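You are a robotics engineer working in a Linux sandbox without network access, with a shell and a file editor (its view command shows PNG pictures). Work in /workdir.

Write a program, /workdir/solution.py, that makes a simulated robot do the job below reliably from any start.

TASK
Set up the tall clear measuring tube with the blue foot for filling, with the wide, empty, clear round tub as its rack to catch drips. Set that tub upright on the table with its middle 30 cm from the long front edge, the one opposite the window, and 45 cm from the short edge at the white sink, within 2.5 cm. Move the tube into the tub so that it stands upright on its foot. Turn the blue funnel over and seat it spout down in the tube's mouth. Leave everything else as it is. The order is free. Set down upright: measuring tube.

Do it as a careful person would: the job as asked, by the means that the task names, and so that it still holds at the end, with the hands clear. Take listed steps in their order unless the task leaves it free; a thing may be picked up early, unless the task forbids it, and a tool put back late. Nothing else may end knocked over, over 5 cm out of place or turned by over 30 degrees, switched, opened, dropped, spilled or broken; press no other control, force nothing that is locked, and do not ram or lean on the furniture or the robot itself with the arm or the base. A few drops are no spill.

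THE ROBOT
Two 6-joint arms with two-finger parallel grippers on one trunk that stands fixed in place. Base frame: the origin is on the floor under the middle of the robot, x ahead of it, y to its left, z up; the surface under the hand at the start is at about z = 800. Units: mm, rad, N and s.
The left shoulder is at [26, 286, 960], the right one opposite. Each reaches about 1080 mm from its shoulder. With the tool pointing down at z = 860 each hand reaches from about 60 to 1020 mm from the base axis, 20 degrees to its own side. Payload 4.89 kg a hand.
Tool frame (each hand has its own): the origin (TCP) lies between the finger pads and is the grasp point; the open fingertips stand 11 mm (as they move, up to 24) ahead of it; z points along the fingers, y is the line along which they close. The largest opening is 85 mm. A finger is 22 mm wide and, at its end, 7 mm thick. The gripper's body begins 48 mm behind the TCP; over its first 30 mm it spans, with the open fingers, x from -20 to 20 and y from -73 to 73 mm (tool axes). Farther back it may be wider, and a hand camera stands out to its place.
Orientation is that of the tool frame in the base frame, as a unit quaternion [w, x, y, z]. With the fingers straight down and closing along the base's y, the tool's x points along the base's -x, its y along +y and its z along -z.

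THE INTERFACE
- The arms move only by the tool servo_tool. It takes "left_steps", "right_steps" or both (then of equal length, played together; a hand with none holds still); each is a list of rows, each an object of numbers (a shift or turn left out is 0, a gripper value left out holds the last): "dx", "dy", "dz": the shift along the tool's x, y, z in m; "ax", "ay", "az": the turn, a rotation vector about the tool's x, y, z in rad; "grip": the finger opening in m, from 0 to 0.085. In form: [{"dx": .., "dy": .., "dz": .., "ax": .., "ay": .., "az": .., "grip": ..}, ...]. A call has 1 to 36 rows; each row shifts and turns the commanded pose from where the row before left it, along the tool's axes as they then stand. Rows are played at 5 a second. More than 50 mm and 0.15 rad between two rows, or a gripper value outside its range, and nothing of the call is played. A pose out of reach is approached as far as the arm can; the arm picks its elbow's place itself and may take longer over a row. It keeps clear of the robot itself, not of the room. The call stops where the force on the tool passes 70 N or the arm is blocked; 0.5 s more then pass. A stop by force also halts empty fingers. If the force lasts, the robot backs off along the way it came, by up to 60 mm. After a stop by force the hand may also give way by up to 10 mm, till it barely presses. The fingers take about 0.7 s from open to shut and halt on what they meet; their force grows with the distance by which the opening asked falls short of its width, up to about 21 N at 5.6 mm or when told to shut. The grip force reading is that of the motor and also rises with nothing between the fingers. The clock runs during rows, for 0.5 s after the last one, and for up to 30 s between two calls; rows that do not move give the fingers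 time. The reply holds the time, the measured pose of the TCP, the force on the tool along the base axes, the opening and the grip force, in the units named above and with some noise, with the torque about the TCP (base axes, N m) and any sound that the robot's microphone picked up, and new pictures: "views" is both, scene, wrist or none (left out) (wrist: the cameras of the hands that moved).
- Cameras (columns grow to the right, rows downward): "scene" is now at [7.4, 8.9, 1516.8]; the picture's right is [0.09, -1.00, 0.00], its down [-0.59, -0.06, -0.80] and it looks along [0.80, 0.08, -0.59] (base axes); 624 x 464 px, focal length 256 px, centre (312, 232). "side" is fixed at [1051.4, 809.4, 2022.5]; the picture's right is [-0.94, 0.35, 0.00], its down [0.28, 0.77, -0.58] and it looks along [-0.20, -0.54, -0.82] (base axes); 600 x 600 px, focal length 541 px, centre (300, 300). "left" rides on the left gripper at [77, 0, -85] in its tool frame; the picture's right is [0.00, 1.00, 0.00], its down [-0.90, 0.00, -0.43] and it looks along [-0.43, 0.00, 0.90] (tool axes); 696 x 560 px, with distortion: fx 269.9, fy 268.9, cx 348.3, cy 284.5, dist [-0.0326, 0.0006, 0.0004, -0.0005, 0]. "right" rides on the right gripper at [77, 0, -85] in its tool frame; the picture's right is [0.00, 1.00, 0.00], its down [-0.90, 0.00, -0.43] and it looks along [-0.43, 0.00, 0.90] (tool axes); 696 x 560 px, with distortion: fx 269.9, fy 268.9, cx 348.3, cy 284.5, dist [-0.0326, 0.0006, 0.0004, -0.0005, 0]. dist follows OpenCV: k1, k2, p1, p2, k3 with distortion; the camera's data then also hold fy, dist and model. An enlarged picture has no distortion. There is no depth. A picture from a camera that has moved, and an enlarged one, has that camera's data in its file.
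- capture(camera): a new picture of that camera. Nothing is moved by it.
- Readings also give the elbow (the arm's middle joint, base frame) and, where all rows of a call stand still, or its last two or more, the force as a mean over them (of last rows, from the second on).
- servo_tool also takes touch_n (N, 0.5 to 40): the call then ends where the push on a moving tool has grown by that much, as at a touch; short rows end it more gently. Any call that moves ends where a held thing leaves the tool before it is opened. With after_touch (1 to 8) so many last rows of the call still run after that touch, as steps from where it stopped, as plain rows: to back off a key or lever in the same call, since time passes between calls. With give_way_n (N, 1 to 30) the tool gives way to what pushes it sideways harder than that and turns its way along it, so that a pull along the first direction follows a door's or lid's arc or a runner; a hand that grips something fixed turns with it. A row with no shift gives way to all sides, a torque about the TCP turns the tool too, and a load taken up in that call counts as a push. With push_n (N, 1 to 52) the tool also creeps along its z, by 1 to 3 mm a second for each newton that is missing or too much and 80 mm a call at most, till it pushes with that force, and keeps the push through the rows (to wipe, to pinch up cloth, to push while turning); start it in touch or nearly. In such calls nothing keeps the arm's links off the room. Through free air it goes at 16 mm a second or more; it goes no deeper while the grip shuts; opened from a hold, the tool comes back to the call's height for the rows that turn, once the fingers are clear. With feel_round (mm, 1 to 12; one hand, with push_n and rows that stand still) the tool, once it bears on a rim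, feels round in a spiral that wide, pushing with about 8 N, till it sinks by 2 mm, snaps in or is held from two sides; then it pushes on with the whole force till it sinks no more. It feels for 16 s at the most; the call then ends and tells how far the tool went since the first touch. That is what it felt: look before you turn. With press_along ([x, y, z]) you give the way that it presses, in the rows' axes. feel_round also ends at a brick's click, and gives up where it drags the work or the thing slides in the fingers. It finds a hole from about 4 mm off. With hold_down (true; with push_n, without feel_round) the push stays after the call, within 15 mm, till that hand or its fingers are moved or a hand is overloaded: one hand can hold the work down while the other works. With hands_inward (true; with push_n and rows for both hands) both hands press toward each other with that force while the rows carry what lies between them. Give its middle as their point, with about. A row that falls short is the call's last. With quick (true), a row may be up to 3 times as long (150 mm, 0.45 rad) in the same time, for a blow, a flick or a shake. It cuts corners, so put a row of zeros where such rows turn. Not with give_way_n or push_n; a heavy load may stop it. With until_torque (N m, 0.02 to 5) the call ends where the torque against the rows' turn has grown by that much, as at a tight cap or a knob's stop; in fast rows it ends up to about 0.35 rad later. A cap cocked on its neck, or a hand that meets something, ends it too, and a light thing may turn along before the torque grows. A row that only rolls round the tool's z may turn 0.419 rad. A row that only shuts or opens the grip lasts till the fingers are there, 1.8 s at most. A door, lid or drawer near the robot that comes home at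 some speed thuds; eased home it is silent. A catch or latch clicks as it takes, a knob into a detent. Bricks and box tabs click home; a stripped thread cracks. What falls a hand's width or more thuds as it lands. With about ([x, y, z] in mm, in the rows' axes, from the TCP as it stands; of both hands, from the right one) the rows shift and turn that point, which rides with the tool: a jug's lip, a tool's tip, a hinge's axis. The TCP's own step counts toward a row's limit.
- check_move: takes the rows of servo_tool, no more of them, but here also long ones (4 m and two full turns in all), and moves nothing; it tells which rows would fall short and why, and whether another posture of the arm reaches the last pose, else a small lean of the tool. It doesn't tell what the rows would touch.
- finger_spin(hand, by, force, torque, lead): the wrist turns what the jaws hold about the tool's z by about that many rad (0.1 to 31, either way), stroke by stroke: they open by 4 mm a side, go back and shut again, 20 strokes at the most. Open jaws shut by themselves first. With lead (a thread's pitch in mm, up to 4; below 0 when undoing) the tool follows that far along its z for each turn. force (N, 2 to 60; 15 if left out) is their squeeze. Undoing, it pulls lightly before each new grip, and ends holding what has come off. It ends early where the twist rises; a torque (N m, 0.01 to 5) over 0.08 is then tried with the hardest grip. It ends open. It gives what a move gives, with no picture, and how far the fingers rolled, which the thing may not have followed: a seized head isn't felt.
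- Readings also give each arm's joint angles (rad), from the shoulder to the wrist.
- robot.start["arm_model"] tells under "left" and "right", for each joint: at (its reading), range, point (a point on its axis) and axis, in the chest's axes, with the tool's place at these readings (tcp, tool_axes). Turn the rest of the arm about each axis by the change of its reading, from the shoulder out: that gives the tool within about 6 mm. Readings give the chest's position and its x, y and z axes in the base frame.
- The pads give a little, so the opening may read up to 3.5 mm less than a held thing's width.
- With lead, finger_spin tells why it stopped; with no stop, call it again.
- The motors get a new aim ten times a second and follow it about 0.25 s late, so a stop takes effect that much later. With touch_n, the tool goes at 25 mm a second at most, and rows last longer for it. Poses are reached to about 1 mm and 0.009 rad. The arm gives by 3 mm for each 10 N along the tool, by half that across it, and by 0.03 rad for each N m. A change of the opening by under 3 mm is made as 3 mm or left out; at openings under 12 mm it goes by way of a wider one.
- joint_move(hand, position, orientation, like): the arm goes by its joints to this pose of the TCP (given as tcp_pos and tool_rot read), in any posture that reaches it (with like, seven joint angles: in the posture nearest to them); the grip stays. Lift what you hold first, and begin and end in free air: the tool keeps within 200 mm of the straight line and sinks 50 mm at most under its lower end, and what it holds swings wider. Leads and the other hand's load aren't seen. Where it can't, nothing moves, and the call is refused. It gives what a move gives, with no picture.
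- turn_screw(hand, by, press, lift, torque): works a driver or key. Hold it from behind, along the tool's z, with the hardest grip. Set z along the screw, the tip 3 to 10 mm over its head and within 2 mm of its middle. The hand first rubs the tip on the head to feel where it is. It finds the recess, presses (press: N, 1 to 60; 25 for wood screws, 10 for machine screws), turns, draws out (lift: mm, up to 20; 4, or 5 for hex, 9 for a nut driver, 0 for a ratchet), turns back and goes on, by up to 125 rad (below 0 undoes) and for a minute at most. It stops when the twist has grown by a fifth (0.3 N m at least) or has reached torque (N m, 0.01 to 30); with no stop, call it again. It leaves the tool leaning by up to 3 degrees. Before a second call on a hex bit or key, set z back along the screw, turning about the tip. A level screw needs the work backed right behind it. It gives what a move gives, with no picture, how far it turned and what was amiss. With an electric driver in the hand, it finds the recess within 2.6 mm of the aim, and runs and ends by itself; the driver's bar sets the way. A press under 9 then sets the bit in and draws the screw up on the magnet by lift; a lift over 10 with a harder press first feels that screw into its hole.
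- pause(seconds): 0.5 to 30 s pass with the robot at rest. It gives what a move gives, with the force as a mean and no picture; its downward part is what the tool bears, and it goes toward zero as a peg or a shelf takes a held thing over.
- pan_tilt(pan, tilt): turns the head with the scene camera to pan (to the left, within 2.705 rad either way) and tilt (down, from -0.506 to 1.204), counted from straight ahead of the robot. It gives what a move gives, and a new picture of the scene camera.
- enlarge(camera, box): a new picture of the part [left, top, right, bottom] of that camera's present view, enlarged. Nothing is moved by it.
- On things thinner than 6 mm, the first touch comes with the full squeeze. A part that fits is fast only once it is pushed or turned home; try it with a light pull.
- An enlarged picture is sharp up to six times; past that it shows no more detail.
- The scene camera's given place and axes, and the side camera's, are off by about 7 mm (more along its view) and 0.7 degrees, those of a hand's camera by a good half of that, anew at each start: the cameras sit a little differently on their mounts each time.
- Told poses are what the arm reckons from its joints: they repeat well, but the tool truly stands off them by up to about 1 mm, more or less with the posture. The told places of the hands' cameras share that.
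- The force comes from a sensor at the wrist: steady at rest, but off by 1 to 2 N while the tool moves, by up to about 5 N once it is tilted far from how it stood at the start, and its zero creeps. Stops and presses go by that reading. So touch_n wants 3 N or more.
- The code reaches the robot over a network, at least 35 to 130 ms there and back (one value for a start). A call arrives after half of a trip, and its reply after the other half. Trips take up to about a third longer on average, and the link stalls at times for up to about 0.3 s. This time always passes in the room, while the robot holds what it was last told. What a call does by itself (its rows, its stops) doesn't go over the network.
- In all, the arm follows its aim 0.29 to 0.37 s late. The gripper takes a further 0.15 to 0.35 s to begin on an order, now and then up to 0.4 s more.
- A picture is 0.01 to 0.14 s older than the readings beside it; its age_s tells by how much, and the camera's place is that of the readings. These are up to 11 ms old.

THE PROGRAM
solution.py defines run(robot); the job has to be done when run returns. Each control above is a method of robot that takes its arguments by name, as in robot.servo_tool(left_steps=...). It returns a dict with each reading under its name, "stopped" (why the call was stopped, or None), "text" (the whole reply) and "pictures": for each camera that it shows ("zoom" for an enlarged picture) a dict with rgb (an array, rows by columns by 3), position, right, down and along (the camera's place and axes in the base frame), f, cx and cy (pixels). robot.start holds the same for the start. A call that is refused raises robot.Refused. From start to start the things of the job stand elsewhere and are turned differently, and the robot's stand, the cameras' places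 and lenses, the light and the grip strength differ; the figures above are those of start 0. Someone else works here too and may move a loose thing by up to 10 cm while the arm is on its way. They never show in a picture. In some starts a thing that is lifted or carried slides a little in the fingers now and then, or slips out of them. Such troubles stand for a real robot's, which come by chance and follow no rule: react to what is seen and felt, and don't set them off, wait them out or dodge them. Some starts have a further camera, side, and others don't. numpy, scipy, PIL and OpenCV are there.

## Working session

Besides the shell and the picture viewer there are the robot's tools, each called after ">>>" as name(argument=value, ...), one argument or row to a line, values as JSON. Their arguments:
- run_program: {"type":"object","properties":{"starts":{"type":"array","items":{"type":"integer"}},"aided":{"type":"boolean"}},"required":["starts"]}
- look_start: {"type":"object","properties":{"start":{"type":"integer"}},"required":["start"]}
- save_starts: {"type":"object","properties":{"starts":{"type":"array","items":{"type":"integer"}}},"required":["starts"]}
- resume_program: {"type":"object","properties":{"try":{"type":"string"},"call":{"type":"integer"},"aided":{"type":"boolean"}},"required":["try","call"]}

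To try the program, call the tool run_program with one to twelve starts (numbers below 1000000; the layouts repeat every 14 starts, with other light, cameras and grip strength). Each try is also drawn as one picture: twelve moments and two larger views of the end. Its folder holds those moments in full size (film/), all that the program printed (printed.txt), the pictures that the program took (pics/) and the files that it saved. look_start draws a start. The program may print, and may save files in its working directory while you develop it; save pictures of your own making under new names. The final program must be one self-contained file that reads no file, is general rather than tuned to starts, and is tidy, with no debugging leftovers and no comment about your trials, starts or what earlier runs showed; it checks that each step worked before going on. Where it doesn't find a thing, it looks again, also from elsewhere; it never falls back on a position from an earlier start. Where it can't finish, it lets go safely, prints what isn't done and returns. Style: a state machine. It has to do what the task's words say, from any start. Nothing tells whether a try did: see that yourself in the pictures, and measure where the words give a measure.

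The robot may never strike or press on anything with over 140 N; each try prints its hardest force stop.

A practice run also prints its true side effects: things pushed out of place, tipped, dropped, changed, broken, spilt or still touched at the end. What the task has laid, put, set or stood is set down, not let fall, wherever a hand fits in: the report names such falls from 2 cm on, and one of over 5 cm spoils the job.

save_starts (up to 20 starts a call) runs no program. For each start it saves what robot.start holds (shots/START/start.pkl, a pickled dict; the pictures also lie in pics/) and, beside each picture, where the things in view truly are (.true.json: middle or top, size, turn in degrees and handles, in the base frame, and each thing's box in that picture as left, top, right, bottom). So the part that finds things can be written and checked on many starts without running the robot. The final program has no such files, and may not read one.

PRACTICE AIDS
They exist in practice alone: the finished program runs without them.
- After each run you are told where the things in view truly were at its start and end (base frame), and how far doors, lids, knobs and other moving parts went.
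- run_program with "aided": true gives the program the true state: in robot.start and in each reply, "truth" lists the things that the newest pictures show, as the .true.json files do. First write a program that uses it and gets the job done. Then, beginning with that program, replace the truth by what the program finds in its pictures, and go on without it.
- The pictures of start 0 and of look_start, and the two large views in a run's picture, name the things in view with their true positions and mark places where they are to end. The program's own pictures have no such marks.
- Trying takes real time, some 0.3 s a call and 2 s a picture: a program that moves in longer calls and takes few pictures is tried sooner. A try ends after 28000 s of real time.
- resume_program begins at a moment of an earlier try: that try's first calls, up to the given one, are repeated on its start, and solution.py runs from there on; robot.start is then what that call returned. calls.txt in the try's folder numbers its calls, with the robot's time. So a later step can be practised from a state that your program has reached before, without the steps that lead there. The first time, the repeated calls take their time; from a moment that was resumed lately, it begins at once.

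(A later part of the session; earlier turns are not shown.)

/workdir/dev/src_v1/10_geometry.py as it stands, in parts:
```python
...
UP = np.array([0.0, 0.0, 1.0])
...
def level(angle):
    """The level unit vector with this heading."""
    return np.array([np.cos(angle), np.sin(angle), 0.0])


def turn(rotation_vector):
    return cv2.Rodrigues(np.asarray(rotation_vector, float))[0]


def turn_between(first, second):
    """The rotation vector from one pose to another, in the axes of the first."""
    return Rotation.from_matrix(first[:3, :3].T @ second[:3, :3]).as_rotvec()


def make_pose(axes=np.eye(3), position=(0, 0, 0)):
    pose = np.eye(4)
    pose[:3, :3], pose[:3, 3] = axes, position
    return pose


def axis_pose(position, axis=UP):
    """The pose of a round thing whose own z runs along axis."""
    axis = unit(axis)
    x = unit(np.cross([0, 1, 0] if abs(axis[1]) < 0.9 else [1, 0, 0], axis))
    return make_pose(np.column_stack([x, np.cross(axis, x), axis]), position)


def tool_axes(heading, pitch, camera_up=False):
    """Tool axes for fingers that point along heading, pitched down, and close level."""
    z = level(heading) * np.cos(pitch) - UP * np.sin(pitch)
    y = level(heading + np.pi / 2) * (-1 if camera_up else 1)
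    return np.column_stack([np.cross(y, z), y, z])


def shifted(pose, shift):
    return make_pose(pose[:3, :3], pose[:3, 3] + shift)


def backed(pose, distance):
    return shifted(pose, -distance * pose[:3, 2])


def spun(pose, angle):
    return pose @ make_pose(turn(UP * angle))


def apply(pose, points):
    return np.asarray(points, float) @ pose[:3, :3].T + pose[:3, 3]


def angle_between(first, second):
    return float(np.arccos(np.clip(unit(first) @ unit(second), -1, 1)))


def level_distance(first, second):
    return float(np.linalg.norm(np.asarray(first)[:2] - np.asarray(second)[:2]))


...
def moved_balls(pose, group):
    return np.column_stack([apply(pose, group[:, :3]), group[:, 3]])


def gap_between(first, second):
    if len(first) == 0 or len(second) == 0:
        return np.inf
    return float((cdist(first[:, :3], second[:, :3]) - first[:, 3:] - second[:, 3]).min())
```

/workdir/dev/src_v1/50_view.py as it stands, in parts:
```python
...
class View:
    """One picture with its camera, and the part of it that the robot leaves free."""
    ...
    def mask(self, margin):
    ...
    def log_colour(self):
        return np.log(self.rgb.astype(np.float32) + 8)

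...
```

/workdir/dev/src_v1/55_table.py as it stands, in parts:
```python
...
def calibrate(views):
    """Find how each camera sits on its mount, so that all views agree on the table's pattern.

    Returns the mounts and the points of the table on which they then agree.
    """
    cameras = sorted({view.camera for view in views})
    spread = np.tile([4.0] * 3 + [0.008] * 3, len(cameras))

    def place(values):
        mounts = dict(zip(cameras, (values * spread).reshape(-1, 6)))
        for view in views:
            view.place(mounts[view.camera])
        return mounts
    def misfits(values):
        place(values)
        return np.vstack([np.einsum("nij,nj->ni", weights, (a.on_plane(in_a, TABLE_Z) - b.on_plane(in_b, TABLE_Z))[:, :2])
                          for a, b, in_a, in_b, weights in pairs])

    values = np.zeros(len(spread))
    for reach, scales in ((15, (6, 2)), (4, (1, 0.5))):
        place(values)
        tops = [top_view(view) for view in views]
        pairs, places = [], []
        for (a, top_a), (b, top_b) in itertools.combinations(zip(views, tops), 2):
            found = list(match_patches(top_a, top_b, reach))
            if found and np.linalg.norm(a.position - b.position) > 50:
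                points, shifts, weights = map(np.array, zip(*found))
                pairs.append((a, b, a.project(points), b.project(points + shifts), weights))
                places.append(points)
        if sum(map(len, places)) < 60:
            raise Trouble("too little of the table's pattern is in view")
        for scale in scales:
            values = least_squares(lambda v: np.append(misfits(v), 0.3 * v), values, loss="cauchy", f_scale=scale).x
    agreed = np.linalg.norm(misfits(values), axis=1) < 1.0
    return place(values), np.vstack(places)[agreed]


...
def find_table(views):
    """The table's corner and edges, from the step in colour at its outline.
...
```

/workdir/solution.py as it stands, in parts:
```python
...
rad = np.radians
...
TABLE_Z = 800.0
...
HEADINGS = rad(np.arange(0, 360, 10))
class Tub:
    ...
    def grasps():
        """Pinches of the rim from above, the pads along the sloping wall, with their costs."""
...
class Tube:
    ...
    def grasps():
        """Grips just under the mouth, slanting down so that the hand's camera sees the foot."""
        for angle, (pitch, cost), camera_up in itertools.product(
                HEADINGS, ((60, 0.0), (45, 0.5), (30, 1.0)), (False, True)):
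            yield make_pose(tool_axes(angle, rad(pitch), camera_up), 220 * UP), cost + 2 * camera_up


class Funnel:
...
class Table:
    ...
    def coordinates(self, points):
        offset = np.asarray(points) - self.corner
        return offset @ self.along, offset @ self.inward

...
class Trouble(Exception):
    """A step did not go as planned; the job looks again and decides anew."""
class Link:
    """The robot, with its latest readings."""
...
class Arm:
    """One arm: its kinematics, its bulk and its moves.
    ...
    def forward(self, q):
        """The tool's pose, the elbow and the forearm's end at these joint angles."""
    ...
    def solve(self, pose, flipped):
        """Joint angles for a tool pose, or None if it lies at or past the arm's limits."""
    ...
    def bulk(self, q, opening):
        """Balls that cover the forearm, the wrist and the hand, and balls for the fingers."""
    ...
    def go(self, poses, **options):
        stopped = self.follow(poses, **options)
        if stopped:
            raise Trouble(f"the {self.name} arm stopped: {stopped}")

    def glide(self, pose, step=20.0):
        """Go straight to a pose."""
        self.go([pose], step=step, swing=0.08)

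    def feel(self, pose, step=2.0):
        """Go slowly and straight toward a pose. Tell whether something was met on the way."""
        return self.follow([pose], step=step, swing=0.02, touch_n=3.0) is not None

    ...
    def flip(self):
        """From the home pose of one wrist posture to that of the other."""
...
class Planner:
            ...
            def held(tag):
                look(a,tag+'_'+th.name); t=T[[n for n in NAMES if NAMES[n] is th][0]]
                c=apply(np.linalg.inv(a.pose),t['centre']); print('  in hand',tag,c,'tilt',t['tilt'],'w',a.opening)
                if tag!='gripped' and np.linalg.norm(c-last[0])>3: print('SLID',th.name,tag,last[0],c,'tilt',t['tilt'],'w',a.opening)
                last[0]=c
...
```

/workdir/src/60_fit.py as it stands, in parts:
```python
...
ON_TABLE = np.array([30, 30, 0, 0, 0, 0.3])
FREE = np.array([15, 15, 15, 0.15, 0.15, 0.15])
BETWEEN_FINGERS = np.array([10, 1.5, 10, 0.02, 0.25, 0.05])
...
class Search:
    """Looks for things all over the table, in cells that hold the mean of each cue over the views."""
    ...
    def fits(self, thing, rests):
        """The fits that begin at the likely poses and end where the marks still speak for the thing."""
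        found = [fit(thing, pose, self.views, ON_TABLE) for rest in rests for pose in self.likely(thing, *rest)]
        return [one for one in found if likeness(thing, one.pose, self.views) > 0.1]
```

```bash
cd /workdir; sed -i 's/likeness(thing, one.pose, self.views) > 0.1\]/likeness(thing, one.pose, self.views) > 0.16]/' src/60_fit.py
cat > src/40_plan.py <<'E'


# ---------------------------------------------------------------- planning

Plan = namedtuple("Plan", "arm flipped tool")
APPROACH, LIFT = 115.0, 140.0


def hover_height(target):
    """How far over its target a carried thing arrives. The turned funnel has nothing to pass."""
    return 60.0 if target[2, 2] < 0 else LIFT


def clear_of_table(tool):
    """The tool pose, drawn back far enough that the shut fingertips miss the table."""
    lowest = apply(tool, box((-11, 11), (-20, 20), (25,)))[:, 2].min()
    return backed(tool, max(0.0, TABLE_Z + 3 - lowest) / max(-tool[2, 2], 0.1))


class Planner:
    """Chooses grips, viewpoints and ways that keep clear of all that is known."""

    def __init__(self, arms):
        self.arms = arms
        self.table = None
        self.poses = {}
        self.cups = []
        self.unsure = True

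    def obstacles(self, arm, ignore=()):
        groups = [moved_balls(pose, thing.bulk) for thing, pose in self.poses.items() if thing not in ignore]
        groups += [moved_balls(pose, Cup.bulk) for pose in self.cups]
        for other in self.arms:
            if other is not arm:
                groups.extend(other.bulk(other.joints, other.opening))
        return np.vstack(groups)

    def headroom(self, group):
        """The least gap over the table and over the other things, which stand toward the window.

        While it is unsure where the things are, the whole table counts as being as high as the tube.
        """
        ground = np.full(len(group), Tube.height + 10 if self.unsure else 0.0)
        if self.table:
            inward = self.table.coordinates(group[:, :3])[1] + group[:, 3]
            ground = np.maximum(ground, np.interp(inward, [400, 430, 560], [0, 90, 280]))
        return float((group[:, 2] - group[:, 3] - ground - TABLE_Z).min())

    def clearance(self, arm, q, obstacles, load=None):
        parts = list(arm.bulk(q, arm.opening)) + ([] if load is None else [moved_balls(arm.forward(q)[0], load)])
        group = np.vstack(parts)
        return min(self.headroom(group), gap_between(group, obstacles))

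    def strain(self, arm, flipped, poses, opening, obstacles):
        """The cost of going straight through these tool poses, or None if that can't be done."""
        qs = [arm.solve(pose, flipped) for pose in poses]
        if any(q is None for q in qs) or np.abs(np.diff(qs, axis=0)).max(initial=0) > 1.5:
            return None
        gap = np.inf
        for q in qs:
            body, fingers = arm.bulk(q, opening)
            gap = min(gap, self.headroom(body), gap_between(np.vstack([body, fingers]), obstacles))
        if gap < 4:
            return None
        qs = np.array(qs)
        return (max(0, 40 - gap) / 20 + 3 * max(0, 0.9 - qs[:, 2].min()) + 2 * max(0, qs[:, 2].max() - 2.3)
                + 0.4 * np.abs(np.abs(qs[:, 4]) - np.pi / 2).max() ** 2 + 0.08 * np.abs(qs[:, 5]).max())

    def best_put(self, arm, flipped, thing, in_hand, target):
        """The cheapest tool pose that brings a held thing to the target, at any turn about its axis."""
        obstacles = self.obstacles(arm, (thing, Tube) if target[2, 2] < 0 else (thing,))
        options = []
        for angle in HEADINGS:
            tool = spun(target, angle) @ np.linalg.inv(in_hand)
            way = [shifted(tool, UP * hover_height(target)), tool, backed(tool, APPROACH)]
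            cost = self.strain(arm, flipped, way, thing.opening, obstacles)
            if cost is not None:
                options.append((cost, tool))
        return min(options, key=lambda option: option[0], default=(None, None))

    def best_grip(self, thing, target):
        """The arm, wrist posture and tool pose with which to take a thing to its target."""
        pose, grips = self.poses[thing], []
        for grasp, cost in thing.grasps():
            tool = clear_of_table(pose @ grasp)
            if np.linalg.norm(tool[:3, 3] - apply(pose, grasp[:3, 3])) < 13:
                lever = level_distance(tool[:3, 3], apply(pose, thing.middle))
                grips.append((tool, cost + lever / 25 + 4 * abs(tool[2, 1])))
        options = []
        for arm, flipped in itertools.product(self.arms, (False, True)):
            obstacles = self.obstacles(arm, (thing,))
            for tool, cost in grips:
                way = [backed(tool, APPROACH), tool, shifted(tool, UP * LIFT)]
                strain = self.strain(arm, flipped, way, thing.opening, obstacles)
                if strain is not None:
                    options.append((cost + strain + 0.7 * (flipped != arm.flipped), Plan(arm, flipped, tool)))
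        best, least, puts = None, np.inf, {}
        for cost, plan in sorted(options, key=lambda option: option[0]):
            if cost >= least:
                break
            in_hand = np.linalg.inv(plan.tool) @ pose
            kind = (plan.arm, plan.flipped, tuple(in_hand[:3, 2:].round(1).ravel()))
            if kind not in puts:
                puts[kind] = self.best_put(plan.arm, plan.flipped, thing, in_hand, target)[0]
            if puts[kind] is not None and cost + puts[kind] < least:
                best, least = plan, cost + puts[kind]
        if best is None:
            raise Trouble(f"no hand can take the {thing.name} where it lies")
        return best

    def free_spot(self, thing):
        """An upright pose near a thing, with room around it and away from the tub's place."""
        along, inward = np.meshgrid(np.arange(150, 800, 20.0), np.arange(90, 220, 20.0))
        spots = self.table.point(along.ravel(), inward.ravel())
        taken = [self.table.goal] + [apply(pose, other.middle) for other, pose in self.poses.items()
                                     if other is not thing] + [pose[:3, 3] for pose in self.cups]
        room = cdist(spots[:, :2], np.array(taken)[:, :2]).min(axis=1)
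        way = np.linalg.norm(spots - self.poses[thing][:3, 3], axis=1)
        return axis_pose(spots[np.argmax(np.minimum(room, 230) - 0.1 * way)])

    def best_view(self, arm, point, pitch, distance, heading=None, keep_off=()):
        """A tool pose near the wish from which the hand's camera sees the point past the fingers."""
        if heading is None:
            heading = np.arctan2(*(point - arm.base)[1::-1])
        obstacles, options = np.vstack([self.obstacles(arm), *keep_off]), []
        for swing, dip, farther in itertools.product(rad(np.arange(-60, 61, 15)), rad([0, -12, 12, -25, 25]),
                                                     (0, 70, 150, 300)):
            axes = tool_axes(heading + swing, pitch + dip, arm.flipped)
            tool = make_pose(axes, point - (distance + farther) * axes[:, 2] - axes @ arm.CAMERA)
            q = arm.solve(tool, arm.flipped)
            if q is not None and self.clearance(arm, q, obstacles) > 30:
                strain = self.strain(arm, arm.flipped, [tool], arm.opening, obstacles)
                options.append((strain + 1.5 * abs(swing) + 1.5 * abs(dip) + farther / 150, tool))
        if not options:
            raise Trouble(f"the {arm.name} hand finds no place to look from")
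        return min(options, key=lambda option: option[0])[1]

    def travel(self, arm, tool, flipped=None, held=None, in_hand=None):
        """Go through free air to a tool pose, by the shortest of a few ways that is clear."""
        if flipped is not None and flipped != arm.flipped:
            self.travel(arm, arm.home(arm.flipped))
            arm.flip()
        start, end = arm.joints, arm.solve(tool, arm.flipped)
        if end is None:
            raise Trouble(f"the {arm.name} arm can't reach where it should go")
        if np.abs(end - start).max() < 0.01:
            return None
        obstacles = self.obstacles(arm, (held,))
        load = None if held is None else moved_balls(in_hand, held.bulk)

        def clearance(q):
            return self.clearance(arm, q, obstacles, load)

        def beside(pose):
            ways = [shifted(pose, UP * rise) for rise in (80, 160, 260)]
            ways += [shifted(backed(pose, back), UP * rise) for back in (80, 160) for rise in (0, 120, 240)]
            return [[]] + [[q] for q in (arm.solve(way, arm.flipped) for way in ways) if q is not None]

        home = arm.solve(arm.home(arm.flipped), arm.flipped)
        routes = [np.array([start] + first + middle + last + [end])
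                  for first in beside(arm.pose) for middle in ([], [home]) for last in beside(tool)]
        routes.sort(key=lambda route: np.linalg.norm(np.diff(route, axis=0) * [2, 2, 1.5, 1, 1, 0.3], axis=1).sum())
        at_start, at_end = clearance(start) - 3, clearance(end) - 3
        for margin, route in itertools.product((40, 20, 8), routes):
            qs = np.vstack([np.linspace(a, b, int(np.abs(b - a).max() / 0.05) + 2)[1:]
                            for a, b in zip(route, route[1:])])
            if all(clearance(q) >= min(margin, at_start + 80 * np.abs(q - start).max(),
                                       at_end + 80 * np.abs(q - end).max()) for q in qs):
                poses = [arm.forward(q)[0] for q in qs[:-1]] + [tool]
                return arm.go(poses, step=45 if held is None else 32)
        raise Trouble(f"no clear way for the {arm.name} arm")

    def go_home(self, arm):
        self.travel(arm, arm.home(arm.flipped))

    def withdraw(self, arm, thing):
        """Draw an empty hand back from a thing that may be anywhere near it, and then up."""
        obstacles = self.obstacles(arm, (thing,))
        for part, back in itertools.product((1, 0.7, 0.4), (APPROACH, APPROACH / 2, 0)):
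            first = backed(arm.pose, back)
            second = shifted(first, UP * part * max(0.0, TABLE_Z + Tube.height + 90 - first[2, 3]))
            way = [first] + [shifted(first, share * (second[:3, 3] - first[:3, 3])) for share in (0.3, 0.6, 1)]
            if self.strain(arm, arm.flipped, way, arm.opening, obstacles) is not None:
                arm.glide(first)
                arm.glide(second, step=35)
                return
E
cat > src/70_job.py <<'E'


class Eyes:
    """The hands' cameras, with what is known of their mounts and their colour casts."""

    def __init__(self, link, arms):
        self.link, self.arms = link, arms
        self.mounts, self.casts = {}, {}

    def look(self, arm):
        picture = self.link.call("capture", camera=arm.name)["pictures"][arm.name]
        others = [group for other in self.arms if other is not arm for group in other.bulk(other.joints, other.opening)]
        view = View(picture, arm.name, arm.pose, arm.opening, np.vstack(others))
        if self.mounts:
            self.correct(view)
        return view

    def learn(self, views):
        self.mounts = calibrate(views)
        for camera in self.mounts:
            self.casts[camera] = np.median(np.vstack([view.log_colour[view.free > 0][::20] for view in views
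                                                      if view.camera == camera]), axis=0)
        for view in views:
            self.correct(view)

    def correct(self, view):
        view.place(self.mounts[view.camera])
        view.cast = self.casts[view.camera]
        view.mask(4)


# ---------------------------------------------------------------- the job

class State(Enum):
    SURVEY = auto()
    CHOOSE = auto()
    APPROACH = auto()
    GRIP = auto()
    CARRY = auto()
    AIM = auto()
    PUT = auto()
    SEAT = auto()
    INSPECT = auto()
    RECOVER = auto()
    END = auto()


# Places of each hand from which its camera covers the reachable top: x, y, z, heading and pitch in degrees.
VIEWPOINTS = {
    "left": [(660, 80, 1200, -45, 80), (860, 260, 1170, 10, 75), (870, 370, 1150, -60, 65), (720, 150, 1150, 40, 70)],
    "right": [(470, -200, 1200, 45, 85), (560, -20, 1170, -30, 75), (560, -400, 1150, 70, 65), (630, -90, 1150, 20, 65)]}
FOUND, STILL_THERE = 0.6, 0.45
MOST_TROUBLES, MOST_STEPS = 14, 200


class Job:
    """The state machine. Each state is a method that does its step, checks it and names the next state."""

    def __init__(self, robot):
        self.link = Link(robot)
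        self.arms = [Arm(self.link, "left"), Arm(self.link, "right")]
        self.eyes = Eyes(self.link, self.arms)
        self.planner = Planner(self.arms)
        self.poses = self.planner.poses
        self.troubles = 0
        self.thing = self.arm = None    # what is being moved, and by which arm
        self.aside = None               # where it goes, if not to its final place
        self.origin = None              # where it was picked up
        self.in_hand = None             # its pose in the tool frame, while it is held
        self.tool = None                # the tool pose at which it is to be set down

    def run(self):
        state = State.SURVEY
        for step in itertools.count():
            if state is State.END or self.troubles > MOST_TROUBLES + 4:
                break
            try:
                if step >= MOST_STEPS and state is State.CHOOSE:
                    break
                state = getattr(self, state.name.lower())()
            except Trouble as trouble:
                print(f"{state.name.lower()}: {trouble}")
                self.troubles += 1
                state = State.RECOVER
        self.report()

    def report(self):
        steps = {"the tub is not at its place": self.tub_placed(), "the tube does not stand in the tub": self.tube_in_tub(),
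                 "the funnel is not seated in the tube": self.funnel_seated()}
        undone = [words for words, done in steps.items() if not done]
        if self.planner.unsure:
            undone.append("the last state could not be checked")
        print("Not done: " + "; ".join(undone) if undone else "Done: the tub is placed, with the tube in it and the funnel seated.")

    # -- what holds

    def upright(self, thing):
        return thing in self.poses and angle_between(self.poses[thing][:3, 2], UP) < rad(6)

    def tub_placed(self):
        allowed = 19 if self.tube_in_tub() else 10
        return self.upright(Tub) and level_distance(self.poses[Tub][:3, 3], self.planner.table.goal) < allowed

    def tube_in_tub(self):
        return (self.upright(Tub) and self.upright(Tube)
                and level_distance(self.poses[Tube][:3, 3], self.poses[Tub][:3, 3]) < Tub.floor_radius - 25)

    def mouth(self):
        return apply(self.poses[Tube], Tube.height * UP)

    def funnel_seated(self):
        if not self.upright(Tube) or Funnel not in self.poses:
            return False
        pose = self.poses[Funnel]
        return (angle_between(pose[:3, 2], -UP) < rad(14)
                and np.linalg.norm(apply(pose, Funnel.seat * UP) - self.mouth()) < 10)

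    def holding(self):
        return self.in_hand is not None and self.arm.opening > self.thing.held_widths[0]

    def support(self):
        """The thing on which the one being moved is to rest, if any."""
        return None if self.aside is not None else {Tub: None, Tube: Tub, Funnel: Tube}[self.thing]

    def target(self):
        """The pose in which the thing is to be let go."""
        if self.aside is not None:
            return self.aside
        if self.thing is Tub:
            return axis_pose(self.planner.table.goal)
        if self.thing is Tube:
            return axis_pose(apply(self.poses[Tub], Tub.floor * UP))
        grip_height = 85.0 if self.in_hand is None else np.linalg.inv(self.in_hand)[2, 3]
        return axis_pose(self.mouth() + UP * (grip_height + 18), -UP)

    # -- seeing

    def look_from(self, arm, tool, flipped=None):
        self.planner.travel(arm, tool, flipped)
        return self.eyes.look(arm)

    def look_at_stack(self, arm, place, keep_off=()):
        point = np.array([place[0], place[1], TABLE_Z + 150])
        return self.look_from(arm, self.planner.best_view(arm, point, rad(42), 440, keep_off=keep_off))

    def sweep(self, attempt):
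        """Pictures from all viewpoints. Each further attempt looks from other places."""
        views, swing = [], rad([0, 25, -25][attempt % 3])
        for arm in self.arms:
            self.planner.go_home(arm)
        for arm in self.arms:
            for x, y, z, heading, pitch in VIEWPOINTS[arm.name]:
                tools = [make_pose(tool_axes(rad(heading) + swing, rad(pitch)), (x, y, z + rise)) for rise in (0, 60, 120)]
                free = [tool for tool in tools if (q := arm.solve(tool, False)) is not None
                        and self.planner.clearance(arm, q, self.planner.obstacles(arm)) > 35]
                if free:
                    views.append(self.look_from(arm, free[0], flipped=False))
            self.planner.go_home(arm)
        return views

    def settled(self, thing, pose, views):
        """Fit a thing that rests on the table, or on the tub's floor."""
        if thing is Tube and pose[2, 2] > 0.99:
            inside = self.upright(Tub) and level_distance(pose[:3, 3], self.poses[Tub][:3, 3]) < Tub.floor_radius
            pose = shifted(pose, UP * (TABLE_Z + Tub.floor * inside - pose[2, 3]))
        return fit(thing, pose, views, ON_TABLE)

    def seated_fit(self, views):
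        pose = axis_pose(self.mouth() + Funnel.seat * UP, -UP)
        return fit(Funnel, pose, views, FREE, make_pose(position=self.mouth()))

    def confirm(self, thing, views, within):
        """Make sure that a thing is still where it was, and give its pose as these views show it."""
        found = self.settled(thing, self.poses[thing], views)
        moved = np.linalg.norm(apply(found.pose, thing.middle) - apply(self.poses[thing], thing.middle))
        if found.quality < STILL_THERE or moved > within:
            raise Trouble(f"the {thing.name} is not seen where it should be")
        return found.pose

    def find_in_hand(self, views):
        """Make sure that the thing is still held, and find how it now sits between the fingers."""
        if not self.holding():
            raise Trouble(f"the {self.thing.name} is no longer in the hand")
        tool = self.arm.pose
        found = fit(self.thing, tool @ self.in_hand, views, BETWEEN_FINGERS, tool)
        if found.quality < FOUND:
            slides = [make_pose(turn([0, tilt, 0]), self.in_hand[:3, 2] * slide)
                      for tilt in rad([0, -8, 8, -18, 18, -32, 32]) for slide in (0, -15, 15)]
            fits = [fit(self.thing, tool @ slide @ self.in_hand, views, BETWEEN_FINGERS, tool) for slide in slides]
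            best = max(fits, key=lambda one: one.quality * min(1, one.seen / max(found.seen, 1)))
            found = best if best.quality > found.quality + 0.15 else found
        if found.quality < 0.35:
            raise Trouble(f"it can't be seen how the {self.thing.name} sits in the hand")
        self.in_hand = np.linalg.inv(tool) @ found.pose

    # -- the states

    def survey(self):
        """Find the table and the three things."""
        self.planner.unsure = True
        views = self.sweep(self.troubles)
        if self.planner.table is None:
            self.eyes.learn(views)
            self.planner.table = find_table(views)
        search = Search(views, self.planner.table)
        self.planner.cups = [one.pose for one in search.fits(Cup, [(0, 0)]) if one.quality > STILL_THERE]
        for thing in (Tub, Tube, Funnel):
            fits = [self.settled(thing, one.pose, views) for one in search.fits(thing, thing.rests)]
            if thing is Funnel and self.upright(Tube):
                fits.append(self.seated_fit(views))
            best = max(fits, key=lambda one: one.quality, default=None)
            if best is None or best.quality < FOUND:
                raise Trouble(f"the {thing.name} is not found")
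            self.poses[thing] = best.pose
        self.planner.unsure = False
        return State.CHOOSE

    def choose(self):
        """Decide what to move next. Whatever is in the way is first set aside."""
        self.aside = None
        if not self.tub_placed():
            self.thing, others = Tub, (Funnel, Tube)
        elif not self.tube_in_tub():
            self.thing, others = Tube, (Funnel,)
        elif not self.funnel_seated():
            self.thing, others = Funnel, ()
        else:
            return State.END
        room = np.vstack([moved_balls(self.poses[Tub], Tub.bulk), moved_balls(axis_pose(self.planner.table.goal), Tub.bulk)])
        for other in others:
            in_tub = level_distance(self.poses[other][:3, 3], self.poses[Tub][:3, 3]) < 70
            blocks = self.thing is Tub and gap_between(moved_balls(self.poses[other], other.bulk), room[len(Tub.bulk):]) < 8
            if in_tub or blocks:
                self.thing, self.aside = other, self.planner.free_spot(other)
                break
        return State.APPROACH

    def approach(self):
        """Bring the open fingers around the thing, looking on the way that it has not been moved."""
        thing, planner = self.thing, self.planner
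        plan = planner.best_grip(thing, self.target())
        self.arm = arm = plan.arm
        grasp = np.linalg.inv(self.poses[thing]) @ plan.tool
        self.confirm(thing, [self.look_from(arm, planner.best_view(
            arm, apply(self.poses[thing], thing.middle), rad(65), 400))], within=12)
        arm.grip(thing.opening)
        self.poses[thing] = self.confirm(thing, [self.look_from(arm, backed(plan.tool, APPROACH), plan.flipped)], within=12)
        tool = self.poses[thing] @ grasp
        for back in (70, 35, 0):
            arm.glide(backed(tool, back))
            self.confirm(thing, [self.eyes.look(arm)], within=12)
        return State.GRIP

    def grip(self):
        thing, arm = self.thing, self.arm
        self.origin = self.poses[thing]
        arm.grip(0)
        if not thing.held_widths[0] < arm.opening < thing.held_widths[1]:
            raise Trouble(f"the fingers shut to {arm.opening:.0f} mm, which does not fit the {thing.name}")
        self.in_hand = np.linalg.inv(arm.pose) @ self.origin
        arm.glide(shifted(arm.pose, UP * LIFT), step=15)
        self.find_in_hand([self.eyes.look(arm)])
        return State.CARRY

    def carry(self):
        thing, arm, target = self.thing, self.arm, self.target()
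        self.tool = self.planner.best_put(arm, arm.flipped, thing, self.in_hand, target)[1]
        if self.tool is None:
            raise Trouble(f"the {thing.name} can't be set down as it sits in the hand")
        self.planner.travel(arm, shifted(self.tool, UP * hover_height(target)), held=thing, in_hand=self.in_hand)
        return State.AIM

    def aim(self):
        """With the other hand watching, bring the thing just over its target."""
        thing, arm = self.thing, self.arm
        watcher = next(other for other in self.arms if other is not arm)
        keep_off = [group for tool in (self.tool, backed(self.tool, APPROACH))
                    for group in arm.bulk(arm.solve(tool, arm.flipped), thing.opening)]
        self.poses[thing] = arm.pose @ self.in_hand
        watched = self.look_at_stack(watcher, self.target()[:3, 3], keep_off)
        for last in (False, True):
            self.find_in_hand([watched, self.eyes.look(arm)])
            if self.support():
                self.confirm(self.support(), [watched], within=10)
            tool = righted(arm.pose @ self.in_hand, self.target()) @ np.linalg.inv(self.in_hand)
            if np.linalg.norm(turn_between(self.tool, tool)) > rad(12) or arm.solve(tool, arm.flipped) is None:
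                arm.glide(shifted(arm.pose, UP * max(0, self.tool[2, 3] + hover_height(self.target()) - arm.pose[2, 3])))
                self.planner.go_home(watcher)
                return State.CARRY
            self.tool = tool
            arm.glide(shifted(tool, UP * (34 if self.support() is Tube else 20)), step=15)
            if not last:
                watched = self.eyes.look(watcher)
        return State.SEAT if self.support() is Tube else State.PUT

    def put(self):
        """Lower the thing till it stands, and let go."""
        arm = self.arm
        touched = arm.feel(shifted(self.tool, -14 * UP))
        if not self.holding():
            raise Trouble(f"the {self.thing.name} is no longer in the hand")
        if not touched or arm.pose[2, 3] > self.tool[2, 3] + 14:
            raise Trouble(f"the {self.thing.name} did not touch down where it should")
        self.poses[self.thing] = righted(arm.pose @ self.in_hand, self.target())
        self.in_hand = None
        arm.grip(self.thing.opening)
        arm.glide(backed(arm.pose, APPROACH))
        return State.INSPECT

    def seat(self):
        """Lead the spout into the mouth, and let the cone sink on the parting fingers till the tube has it."""
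        arm = self.arm
        arm.feel(self.tool, step=3)
        if not self.holding():
            raise Trouble("the funnel is no longer in the hand")
        if arm.pose[2, 3] > self.tool[2, 3] + 8:
            raise Trouble("the spout did not enter the tube")
        self.poses[Funnel] = axis_pose(self.mouth() + Funnel.seat * UP, -UP)
        self.in_hand = None
        arm.grip(*np.arange(arm.opening + 3, 47, 4))
        arm.glide(shifted(self.tool, -30 * UP), step=2)
        arm.grip(72)
        arm.glide(backed(arm.pose, APPROACH))
        return State.INSPECT

    def inspect(self):
        """Look with both hands at what has been set down, and at what it stands on."""
        place = self.poses[self.thing][:3, 3]
        views = [self.look_at_stack(arm, place) for arm in sorted(self.arms, key=lambda arm: arm is self.arm)]
        stack = [self.thing] if self.aside is not None else [Tub, Tube, Funnel][:[Tub, Tube, Funnel].index(self.thing) + 1]
        for thing in stack:
            if thing is Funnel and self.aside is None:
                found = self.seated_fit(views)
                if found.quality < STILL_THERE:
                    raise Trouble("the funnel is not seen in the tube")
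                self.poses[Funnel] = found.pose
            else:
                self.poses[thing] = self.confirm(thing, views, within=20)
        for arm in self.arms:
            self.planner.go_home(arm)
        return State.CHOOSE

    def recover(self):
        """Put back what is held, draw the hand away, and look at everything anew."""
        arm = self.arm
        self.link.call("pause", seconds=1.5)
        if self.holding() and self.aside is not self.origin:
            self.aside = self.origin
            arm.glide(shifted(arm.pose, 50 * UP))
            return State.CARRY
        if self.holding():
            arm.feel(shifted(arm.pose, UP * (TABLE_Z - arm.pose[2, 3])), step=5)
        self.in_hand = None
        if arm is not None:
            arm.grip(self.thing.opening)
            self.planner.withdraw(arm, self.thing)
            arm.grip(85)
            self.arm = None
        self.planner.unsure = True
        if self.troubles < MOST_TROUBLES:
            return State.SURVEY
        for arm in self.arms:
            self.planner.go_home(arm)
        return State.END


def run(robot):
    Job(robot).run()
E
python3 - <<'E'
s=open('/workdir/src/10_geometry.py').read()
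s=s.replace('''def level_distance(''','''def righted(pose, target):
    """The target, turned about its own axis to lie nearest to the pose."""
    x = target[:3, :3].T @ pose[:3, 0]
    return spun(target, np.arctan2(x[1], x[0]))


def level_distance(''')
open('/workdir/src/10_geometry.py','w').write(s)
s=open('/workdir/src/55_table.py').read()
s=s.replace('''    """Find how each camera sits on its mount, so that all views agree on the table's pattern.

    Returns the mounts and the points of the table on which they then agree.
    """''','''    """Find how each camera sits on its mount, so that all views agree on the table's pattern."""''')
s=s.replace("        pairs, places = [], []\n","        pairs = []\n").replace("                places.append(points)\n","")
s=s.replace("sum(map(len, places)) < 60","sum(len(pair[2]) for pair in pairs) < 60")
s=s.replace('''    agreed = np.linalg.norm(misfits(values), axis=1) < 1.0
    return place(values), np.vstack(places)[agreed]''','''    return place(values)''')
open('/workdir/src/55_table.py','w').write(s)
E
cat > dev/trace.py <<'E'


# ======== dev tracing
import pickle,builtins,time
np.set_printoptions(precision=1,suppress=True,linewidth=200)
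NAMES={'clean dye tub':Tub,'measuring cylinder':Tube,'funnel':Funnel}
LOGF=open('trace.txt','w'); LOG=[]; TRUTH={}; NOW=['start']; JOB=[None]
def tr(*a): builtins.print(*a,file=LOGF,flush=True)
def print(*a): tr('##',*a); builtins.print(*a)
_call=Link.call
def call(self,control,**kw):
    r=_call(self,control,**kw); NOW.append(control)
    if r.get('stopped'): tr('   stopped:',r['stopped'],r.get('left_ft_force'),r.get('right_ft_force'))
    for t in r.get('truth') or []:
        old=TRUTH.get(t['name']); TRUTH[t['name']]=t
        if t['name'] in NAMES and old!=t: tr('      truth',NAMES[t['name']].name,t['centre'],'yaw',t['yaw'],'tilt',t['tilt'],t['foot_top_z'])
    if control=='capture':
        j=JOB[0]; cam=kw['camera']; p=dict(r['pictures'][cam]); p['rgb']=cv2.imencode('.png',p['rgb'])[1]
        LOG.append(dict(tag=NOW[0],cam=cam,pic=p,truth={k:v for k,v in TRUTH.items() if k in NAMES or k=='mixing area'},tools={a.name:(a.pose,a.opening) for a in j.arms},
            others=np.vstack([g for o in j.arms if o.name!=cam for g in o.bulk(o.joints,o.opening)]),poses={k.name:v for k,v in j.poses.items()},in_hand=j.in_hand,holder=j.arm and j.arm.name))
    return r
Link.call=call
def wrap(name):
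    f=getattr(Job,name)
    def g(self):
        NOW[0]=name+'_'+(self.thing.name if self.thing else ''); tr(NOW[0],'call',len(NOW)-1,'t',self.link.readings['time_s'],self.arm and (self.arm.name,self.arm.flipped,self.arm.opening))
        s=f(self)
        if name in('survey','inspect'):
            tr('   poses',[(k.name,p[:3,3],round(np.degrees(angle_between(p[:3,2],UP)))) for k,p in self.poses.items()],'goal',self.planner.table.goal,'cups',len(self.planner.cups))
            if 'mixing area' in TRUTH: tr('   true goal',np.array(TRUTH['mixing area']['top'])-180*level(np.pi/4)-230*level(-np.pi/4))
        return s
    setattr(Job,name,g)
for s_ in State:
    if s_ is not State.END: wrap(s_.name.lower())
_fit=fit
def fit(thing,pose,views,spread,*a,**k):
    f=_fit(thing,pose,views,spread,*a,**k)
    if not NOW[0].startswith('survey') or f.quality>0.55:
        tr('     fit',thing.__name__,'pic',len(LOG)-1,'n',len(views),'q %.2f'%f.quality,'seen',f.seen,'pos',f.pose[:3,3],'d',f.pose[:3,3]-pose[:3,3],'tilt %.1f'%np.degrees(angle_between(f.pose[:3,2],UP)))
    return f
def run(robot):
    if 'arm_model' not in robot.start:
        robot.start['arm_model']=ARM_MODEL
    j=JOB[0]=Job(robot)
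    try: j.run()
    finally:
        pickle.dump(LOG,open('log.pkl','wb')); pickle.dump(j.eyes.mounts,open('mounts.pkl','wb')); pickle.dump(j.eyes.casts,open('casts.pkl','wb'))
        tr('END t',j.link.readings['time_s'],'cpu',time.process_time())
E
cat > dev/build.sh <<'E'
#!/bin/sh
cd /workdir
if [ "$1" = dev ]; then cat src/*.py dev/trace.py > solution.py; else cat src/*.py > solution.py; fi
python3 -m py_compile solution.py
E
chmod +x dev/build.sh; dev/build.sh dev; wc -l solution.py
```

```text
1376 solution.py
```

>>> run_program(
  starts=[1],
  aided=true,
)

```text
start 1: the program ran to its end; ended at 201 s after 113 calls; force stops 0; side effects: none; picture: runs/011_start1/film.png
truly, at the start (base frame, mm): clean dye tub middle [833.0, 187.0, 846.0], turned 138.0 degrees; mixing area top [1103.0, -127.0, 800.0], turned -135.0 degrees; measuring cylinder middle [519.0, -122.0, 925.0], turned 46.0 degrees; funnel middle [682.0, 53.0, 862.0], turned 40.0 degrees
truly, at the end (base frame, mm): clean dye tub middle [813.0, -87.0, 846.0], turned -160.0 degrees; mixing area top [1103.0, -127.0, 800.0], turned -135.0 degrees; measuring cylinder middle [813.0, -86.0, 929.0], turned 33.0 degrees; funnel middle [803.0, -86.0, 1060.0], turned -179.0 degrees
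truly, parts that move: kitchen scale tare button slides from 0 (shut) to 2 (open) mm: -0 at the start, -0 to -0 on the way, -0 at the end; kettle lid turns from 0 (shut) to 82 (open) degrees: -0 at the start, -0 to -0 on the way, -0 at the end; plant sprayer trigger turns from 0 (shut) to 20 (open) degrees: -0 at the start, -0 to -0 on the way, -0 at the end
Done: the tub is placed, with the tube in it and the funnel seated.
```

```bash
cd /workdir; cat runs/011_start1/trace.txt | cut -c1-220
```

```text
survey_ call 0 t 0.0 None
      truth tub [833.0, 187.0, 846.0] yaw 138.0 tilt 0 [800.0, 892.0]
      truth tube [519.0, -122.0, 925.0] yaw 46.0 tilt 0 [800.0, 1050.0]
      truth funnel [682.0, 53.0, 862.0] yaw 40.0 tilt 0 [800.0, 925.0]
     fit Cup pic 7 n 8 q 0.90 seen 413 pos [973.5  29.6 800. ] d [3.  0.3 0. ] tilt 0.0
     fit Tub pic 7 n 8 q 0.97 seen 790 pos [831.5 186.7 800. ] d [-1.2 -1.7  0. ] tilt 0.0
     fit Tub pic 7 n 8 q 0.97 seen 790 pos [831.4 186.7 800. ] d [-0. -0.  0.] tilt 0.0
     fit Tube pic 7 n 8 q 0.82 seen 580 pos [ 518.6 -121.3  800. ] d [ 0.8 -2.3  0. ] tilt 0.0
     fit Tube pic 7 n 8 q 0.82 seen 579 pos [ 518.6 -121.4  800. ] d [ 0. -0.  0.] tilt 0.0
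     fit Funnel pic 7 n 8 q 0.95 seen 619 pos [674.2  47.8 800. ] d [ 0.7 -2.8  0. ] tilt 0.0
     fit Funnel pic 7 n 8 q 0.94 seen 617 pos [674.2  47.8 800. ] d [ 0. -0.  0.] tilt 0.0
   poses [('tub', array([831.4, 186.7, 800. ]), 0), ('tube', array([ 518.6, -121.4,  800. ]), 0), ('funnel', array([674.2,  47.8, 800. ]), 0)] goal [811.3 -87.3 800. ] cups 1
   true goal [813.1 -91.6 800. ]
choose_ call 20 t 37.0 None
approach_tub call 20 t 37.0 None
     fit Tub pic 8 n 1 q 1.00 seen 121 pos [831.2 186.9 800. ] d [-0.2  0.1  0. ] tilt 0.0
     fit Tub pic 9 n 1 q 1.00 seen 110 pos [831.4 187.3 800. ] d [-0.   0.6  0. ] tilt 0.0
     fit Tub pic 10 n 1 q 1.00 seen 101 pos [831.4 187.3 800. ] d [0. 0. 0.] tilt 0.0
     fit Tub pic 11 n 1 q 0.97 seen 99 pos [831.8 187.3 800. ] d [ 0.3 -0.   0. ] tilt 0.0
     fit Tub pic 12 n 1 q 0.83 seen 86 pos [831.7 187.4 800. ] d [0.3 0.1 0. ] tilt 0.0
grip_tub call 31 t 57.9 ('left', False, 43.9)
      truth tub [830.0, 188.0, 846.0] yaw 136.0 tilt 0 [800.0, 893.0]
      truth tub [830.0, 187.0, 985.0] yaw 135.0 tilt 1 [938.0, 1033.0]
     fit Tub pic 13 n 1 q 0.86 seen 84 pos [827.8 188.7 938.5] d [-3.5  1.7 -0.9] tilt 1.5
carry_tub call 34 t 63.4 ('left', False, 14.3)
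      truth tub [813.0, -86.0, 988.0] yaw -160.0 tilt 1 [941.0, 1035.0]
aim_tub call 35 t 66.9 ('left', False, 14.3)
     fit Tub pic 15 n 2 q 0.74 seen 137 pos [810.1 -88.2 942.1] d [-2.  -1.3  1.1] tilt 1.0
      truth tub [814.0, -85.0, 866.0] yaw -160.0 tilt 2 [818.0, 915.0]
     fit Tub pic 17 n 2 q 0.88 seen 124 pos [812.8 -85.7 821. ] d [1.6 1.2 0.7] tilt 1.1
      truth tub [814.0, -86.0, 864.0] yaw -160.0 tilt 1 [817.0, 912.0]
put_tub call 42 t 74.9 ('left', False, 14.3)
   stopped: stopped in row 14 (left hand): the force on the tool changed by as much as was asked; the commanded pose now lies on the row's line, as far along as the tool got [-0.1, 0.3, 1.3] [-0.5, -0.2, 1.0]
      truth tub [814.0, -87.0, 846.0] yaw -160.0 tilt 0 [800.0, 892.0]
inspect_tub call 45 t 82.6 ('left', False, 44.5)
     fit Tub pic 19 n 2 q 1.00 seen 216 pos [812.1 -85.9 800. ] d [0.8 1.5 0. ] tilt 0.0
   poses [('tub', array([812.1, -85.9, 800. ]), 0), ('tube', array([ 518.6, -121.4,  800. ]), 0), ('funnel', array([674.2,  47.8, 800. ]), 0)] goal [811.3 -87.3 800. ] cups 1
   true goal [813.1 -91.6 800. ]
choose_tub call 50 t 93.1 ('left', False, 44.5)
approach_tube call 50 t 93.1 ('left', False, 44.5)
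     fit Tube pic 20 n 1 q 0.99 seen 131 pos [ 518.7 -120.9  800. ] d [0.1 0.4 0. ] tilt 0.0
     fit Tube pic 21 n 1 q 0.92 seen 151 pos [ 519.3 -120.9  800. ] d [0.6 0.4 0. ] tilt 0.0
     fit Tube pic 22 n 1 q 0.91 seen 159 pos [ 519.2 -120.9  800. ] d [-0.  0.  0.] tilt 0.0
     fit Tube pic 23 n 1 q 0.83 seen 168 pos [ 519.3 -120.8  800. ] d [0.1 0.2 0. ] tilt 0.0
     fit Tube pic 24 n 1 q 0.86 seen 156 pos [ 519.3 -121.   800. ] d [ 0. -0.  0.] tilt 0.0
grip_tube call 61 t 104.6 ('right', False, 80.3)
      truth tube [519.0, -121.0, 925.0] yaw 46.0 tilt 0 [800.0, 1050.0]
      truth tube [519.0, -121.0, 1065.0] yaw 46.0 tilt 0 [940.0, 1190.0]
     fit Tube pic 25 n 1 q 0.92 seen 124 pos [ 521.4 -119.5  935.1] d [ 2.3  1.3 -4.6] tilt 1.2
carry_tube call 64 t 110.1 ('right', False, 29.9)
      truth tube [812.0, -88.0, 1075.0] yaw 33.0 tilt 1 [949.0, 1200.0]
aim_tube call 65 t 113.4 ('right', False, 29.9)
     fit Tube pic 27 n 2 q 0.69 seen 231 pos [810.8 -89.2 948. ] d [-2.6 -0.6  3.2] tilt 0.7
     fit Tub pic 27 n 1 q 0.87 seen 121 pos [811.6 -85.9 800. ] d [-0.4 -0.   0. ] tilt 0.0
      truth tube [812.0, -86.0, 951.0] yaw 33.0 tilt 1 [825.0, 1076.0]
      truth tube [812.0, -86.0, 950.0] yaw 33.0 tilt 1 [825.0, 1076.0]
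     fit Tube pic 29 n 2 q 0.81 seen 225 pos [809.5 -85.7 829.1] d [-1.1 -0.4  4.9] tilt 1.3
     fit Tub pic 29 n 1 q 0.95 seen 121 pos [811.5 -85.7 800. ] d [-0.6  0.1  0. ] tilt 0.0
      truth tube [812.0, -86.0, 945.0] yaw 33.0 tilt 1 [820.0, 1071.0]
put_tube call 72 t 121.4 ('right', False, 29.9)
   stopped: stopped in row 12 (right hand): the force on the tool changed by as much as was asked; the commanded pose now lies on the row's line, as far along as the tool got [-0.8, 0.5, -0.5] [0.1, 0.6, 1.7]
      truth tub [813.0, -87.0, 846.0] yaw -160.0 tilt 0 [800.0, 892.0]
      truth tube [812.0, -86.0, 929.0] yaw 33.0 tilt 1 [804.0, 1055.0]
      truth tube [813.0, -86.0, 929.0] yaw 33.0 tilt 0 [804.0, 1054.0]
inspect_tube call 75 t 129.0 ('right', False, 80.9)
     fit Tub pic 31 n 2 q 0.95 seen 242 pos [811.9 -85.9 800. ] d [-0.2 -0.1  0. ] tilt 0.0
     fit Tube pic 31 n 2 q 0.65 seen 275 pos [812.3 -85.1 804. ] d [0.3 0.7 0. ] tilt 0.0
   poses [('tub', array([811.9, -85.9, 800. ]), 0), ('tube', array([812.3, -85.1, 804. ]), 0), ('funnel', array([674.2,  47.8, 800. ]), 0)] goal [811.3 -87.3 800. ] cups 1
   true goal [813.1 -91.6 800. ]
choose_tube call 80 t 137.4 ('right', False, 80.9)
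approach_funnel call 80 t 137.4 ('right', False, 80.9)
     fit Funnel pic 32 n 1 q 0.95 seen 116 pos [674.3  47.  800. ] d [ 0.1 -0.8  0. ] tilt 0.0
     fit Funnel pic 33 n 1 q 0.95 seen 173 pos [673.7  47.4 800. ] d [-0.5 -0.4  0. ] tilt 0.0
     fit Funnel pic 34 n 1 q 1.00 seen 122 pos [673.6  47.  800. ] d [-0.1 -0.3  0. ] tilt 0.0
     fit Funnel pic 35 n 1 q 1.00 seen 109 pos [673.7  47.1 800. ] d [ 0.  -0.3  0. ] tilt 0.0
     fit Funnel pic 36 n 1 q 0.98 seen 111 pos [673.5  46.8 800. ] d [-0.2 -0.5  0. ] tilt 0.0
grip_funnel call 91 t 153.1 ('left', False, 64.5)
      truth funnel [681.0, 53.0, 863.0] yaw 40.0 tilt 0 [800.0, 925.0]
      truth funnel [681.0, 54.0, 1003.0] yaw 40.0 tilt 0 [940.0, 1065.0]
     fit Funnel pic 37 n 1 q 1.00 seen 33 pos [674.5  47.9 942.1] d [0.8 0.5 1.7] tilt 0.8
carry_funnel call 94 t 158.6 ('left', False, 18.5)
      truth funnel [807.0, -87.0, 1186.0] yaw 176.0 tilt 179 [1122.0, 1249.0]
      truth funnel [804.0, -86.0, 1154.0] yaw 176.0 tilt 179 [1091.0, 1218.0]
aim_funnel call 96 t 168.1 ('left', False, 18.5)
      truth funnel [804.0, -86.0, 1155.0] yaw 176.0 tilt 179 [1091.0, 1218.0]
     fit Funnel pic 39 n 2 q 0.84 seen 118 pos [ 815.4  -84.5 1216. ] d [2.8 1.3 0.8] tilt 178.6
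     fit Tube pic 39 n 1 q 0.80 seen 128 pos [813.8 -84.7 804. ] d [1.4 0.4 0. ] tilt 0.0
      truth funnel [801.0, -85.0, 1130.0] yaw 176.0 tilt 179 [1066.0, 1193.0]
      truth funnel [801.0, -85.0, 1129.0] yaw 176.0 tilt 179 [1066.0, 1193.0]
     fit Funnel pic 41 n 2 q 0.83 seen 117 pos [ 813.   -84.3 1191. ] d [ 1.   0.7 -0.4] tilt 179.2
     fit Tube pic 41 n 1 q 0.76 seen 110 pos [813.4 -85.  804. ] d [1.1 0.2 0. ] tilt 0.0
      truth funnel [801.0, -85.0, 1128.0] yaw 176.0 tilt 178 [1063.0, 1193.0]
seat_funnel call 103 t 174.6 ('left', False, 18.5)
      truth funnel [801.0, -85.0, 1096.0] yaw 176.0 tilt 178 [1031.0, 1161.0]
      truth funnel [797.0, -82.0, 1073.0] yaw 175.0 tilt 170 [998.0, 1149.0]
      truth funnel [803.0, -86.0, 1060.0] yaw -179.0 tilt 176 [992.0, 1128.0]
inspect_funnel call 108 t 190.9 ('left', False, 72.3)
     fit Tub pic 43 n 2 q 0.95 seen 242 pos [812.2 -85.9 800. ] d [0.3 0.  0. ] tilt 0.0
     fit Tube pic 43 n 2 q 0.61 seen 282 pos [812.6 -85.3 804. ] d [ 0.3 -0.1  0. ] tilt 0.0
     fit Funnel pic 43 n 2 q 0.73 seen 245 pos [ 808.9  -83.2 1121. ] d [-3.7  2.   4. ] tilt 176.4
   poses [('tub', array([812.2, -85.9, 800. ]), 0), ('tube', array([812.6, -85.3, 804. ]), 0), ('funnel', array([ 808.9,  -83.2, 1121. ]), 176)] goal [811.3 -87.3 800. ] cups 1
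   true goal [813.1 -91.6 800. ]
choose_funnel call 113 t 200.5 ('left', False, 72.3)
## Done: the tub is placed, with the tube in it and the funnel seated.
END t 200.5 cpu 12.985591351
```

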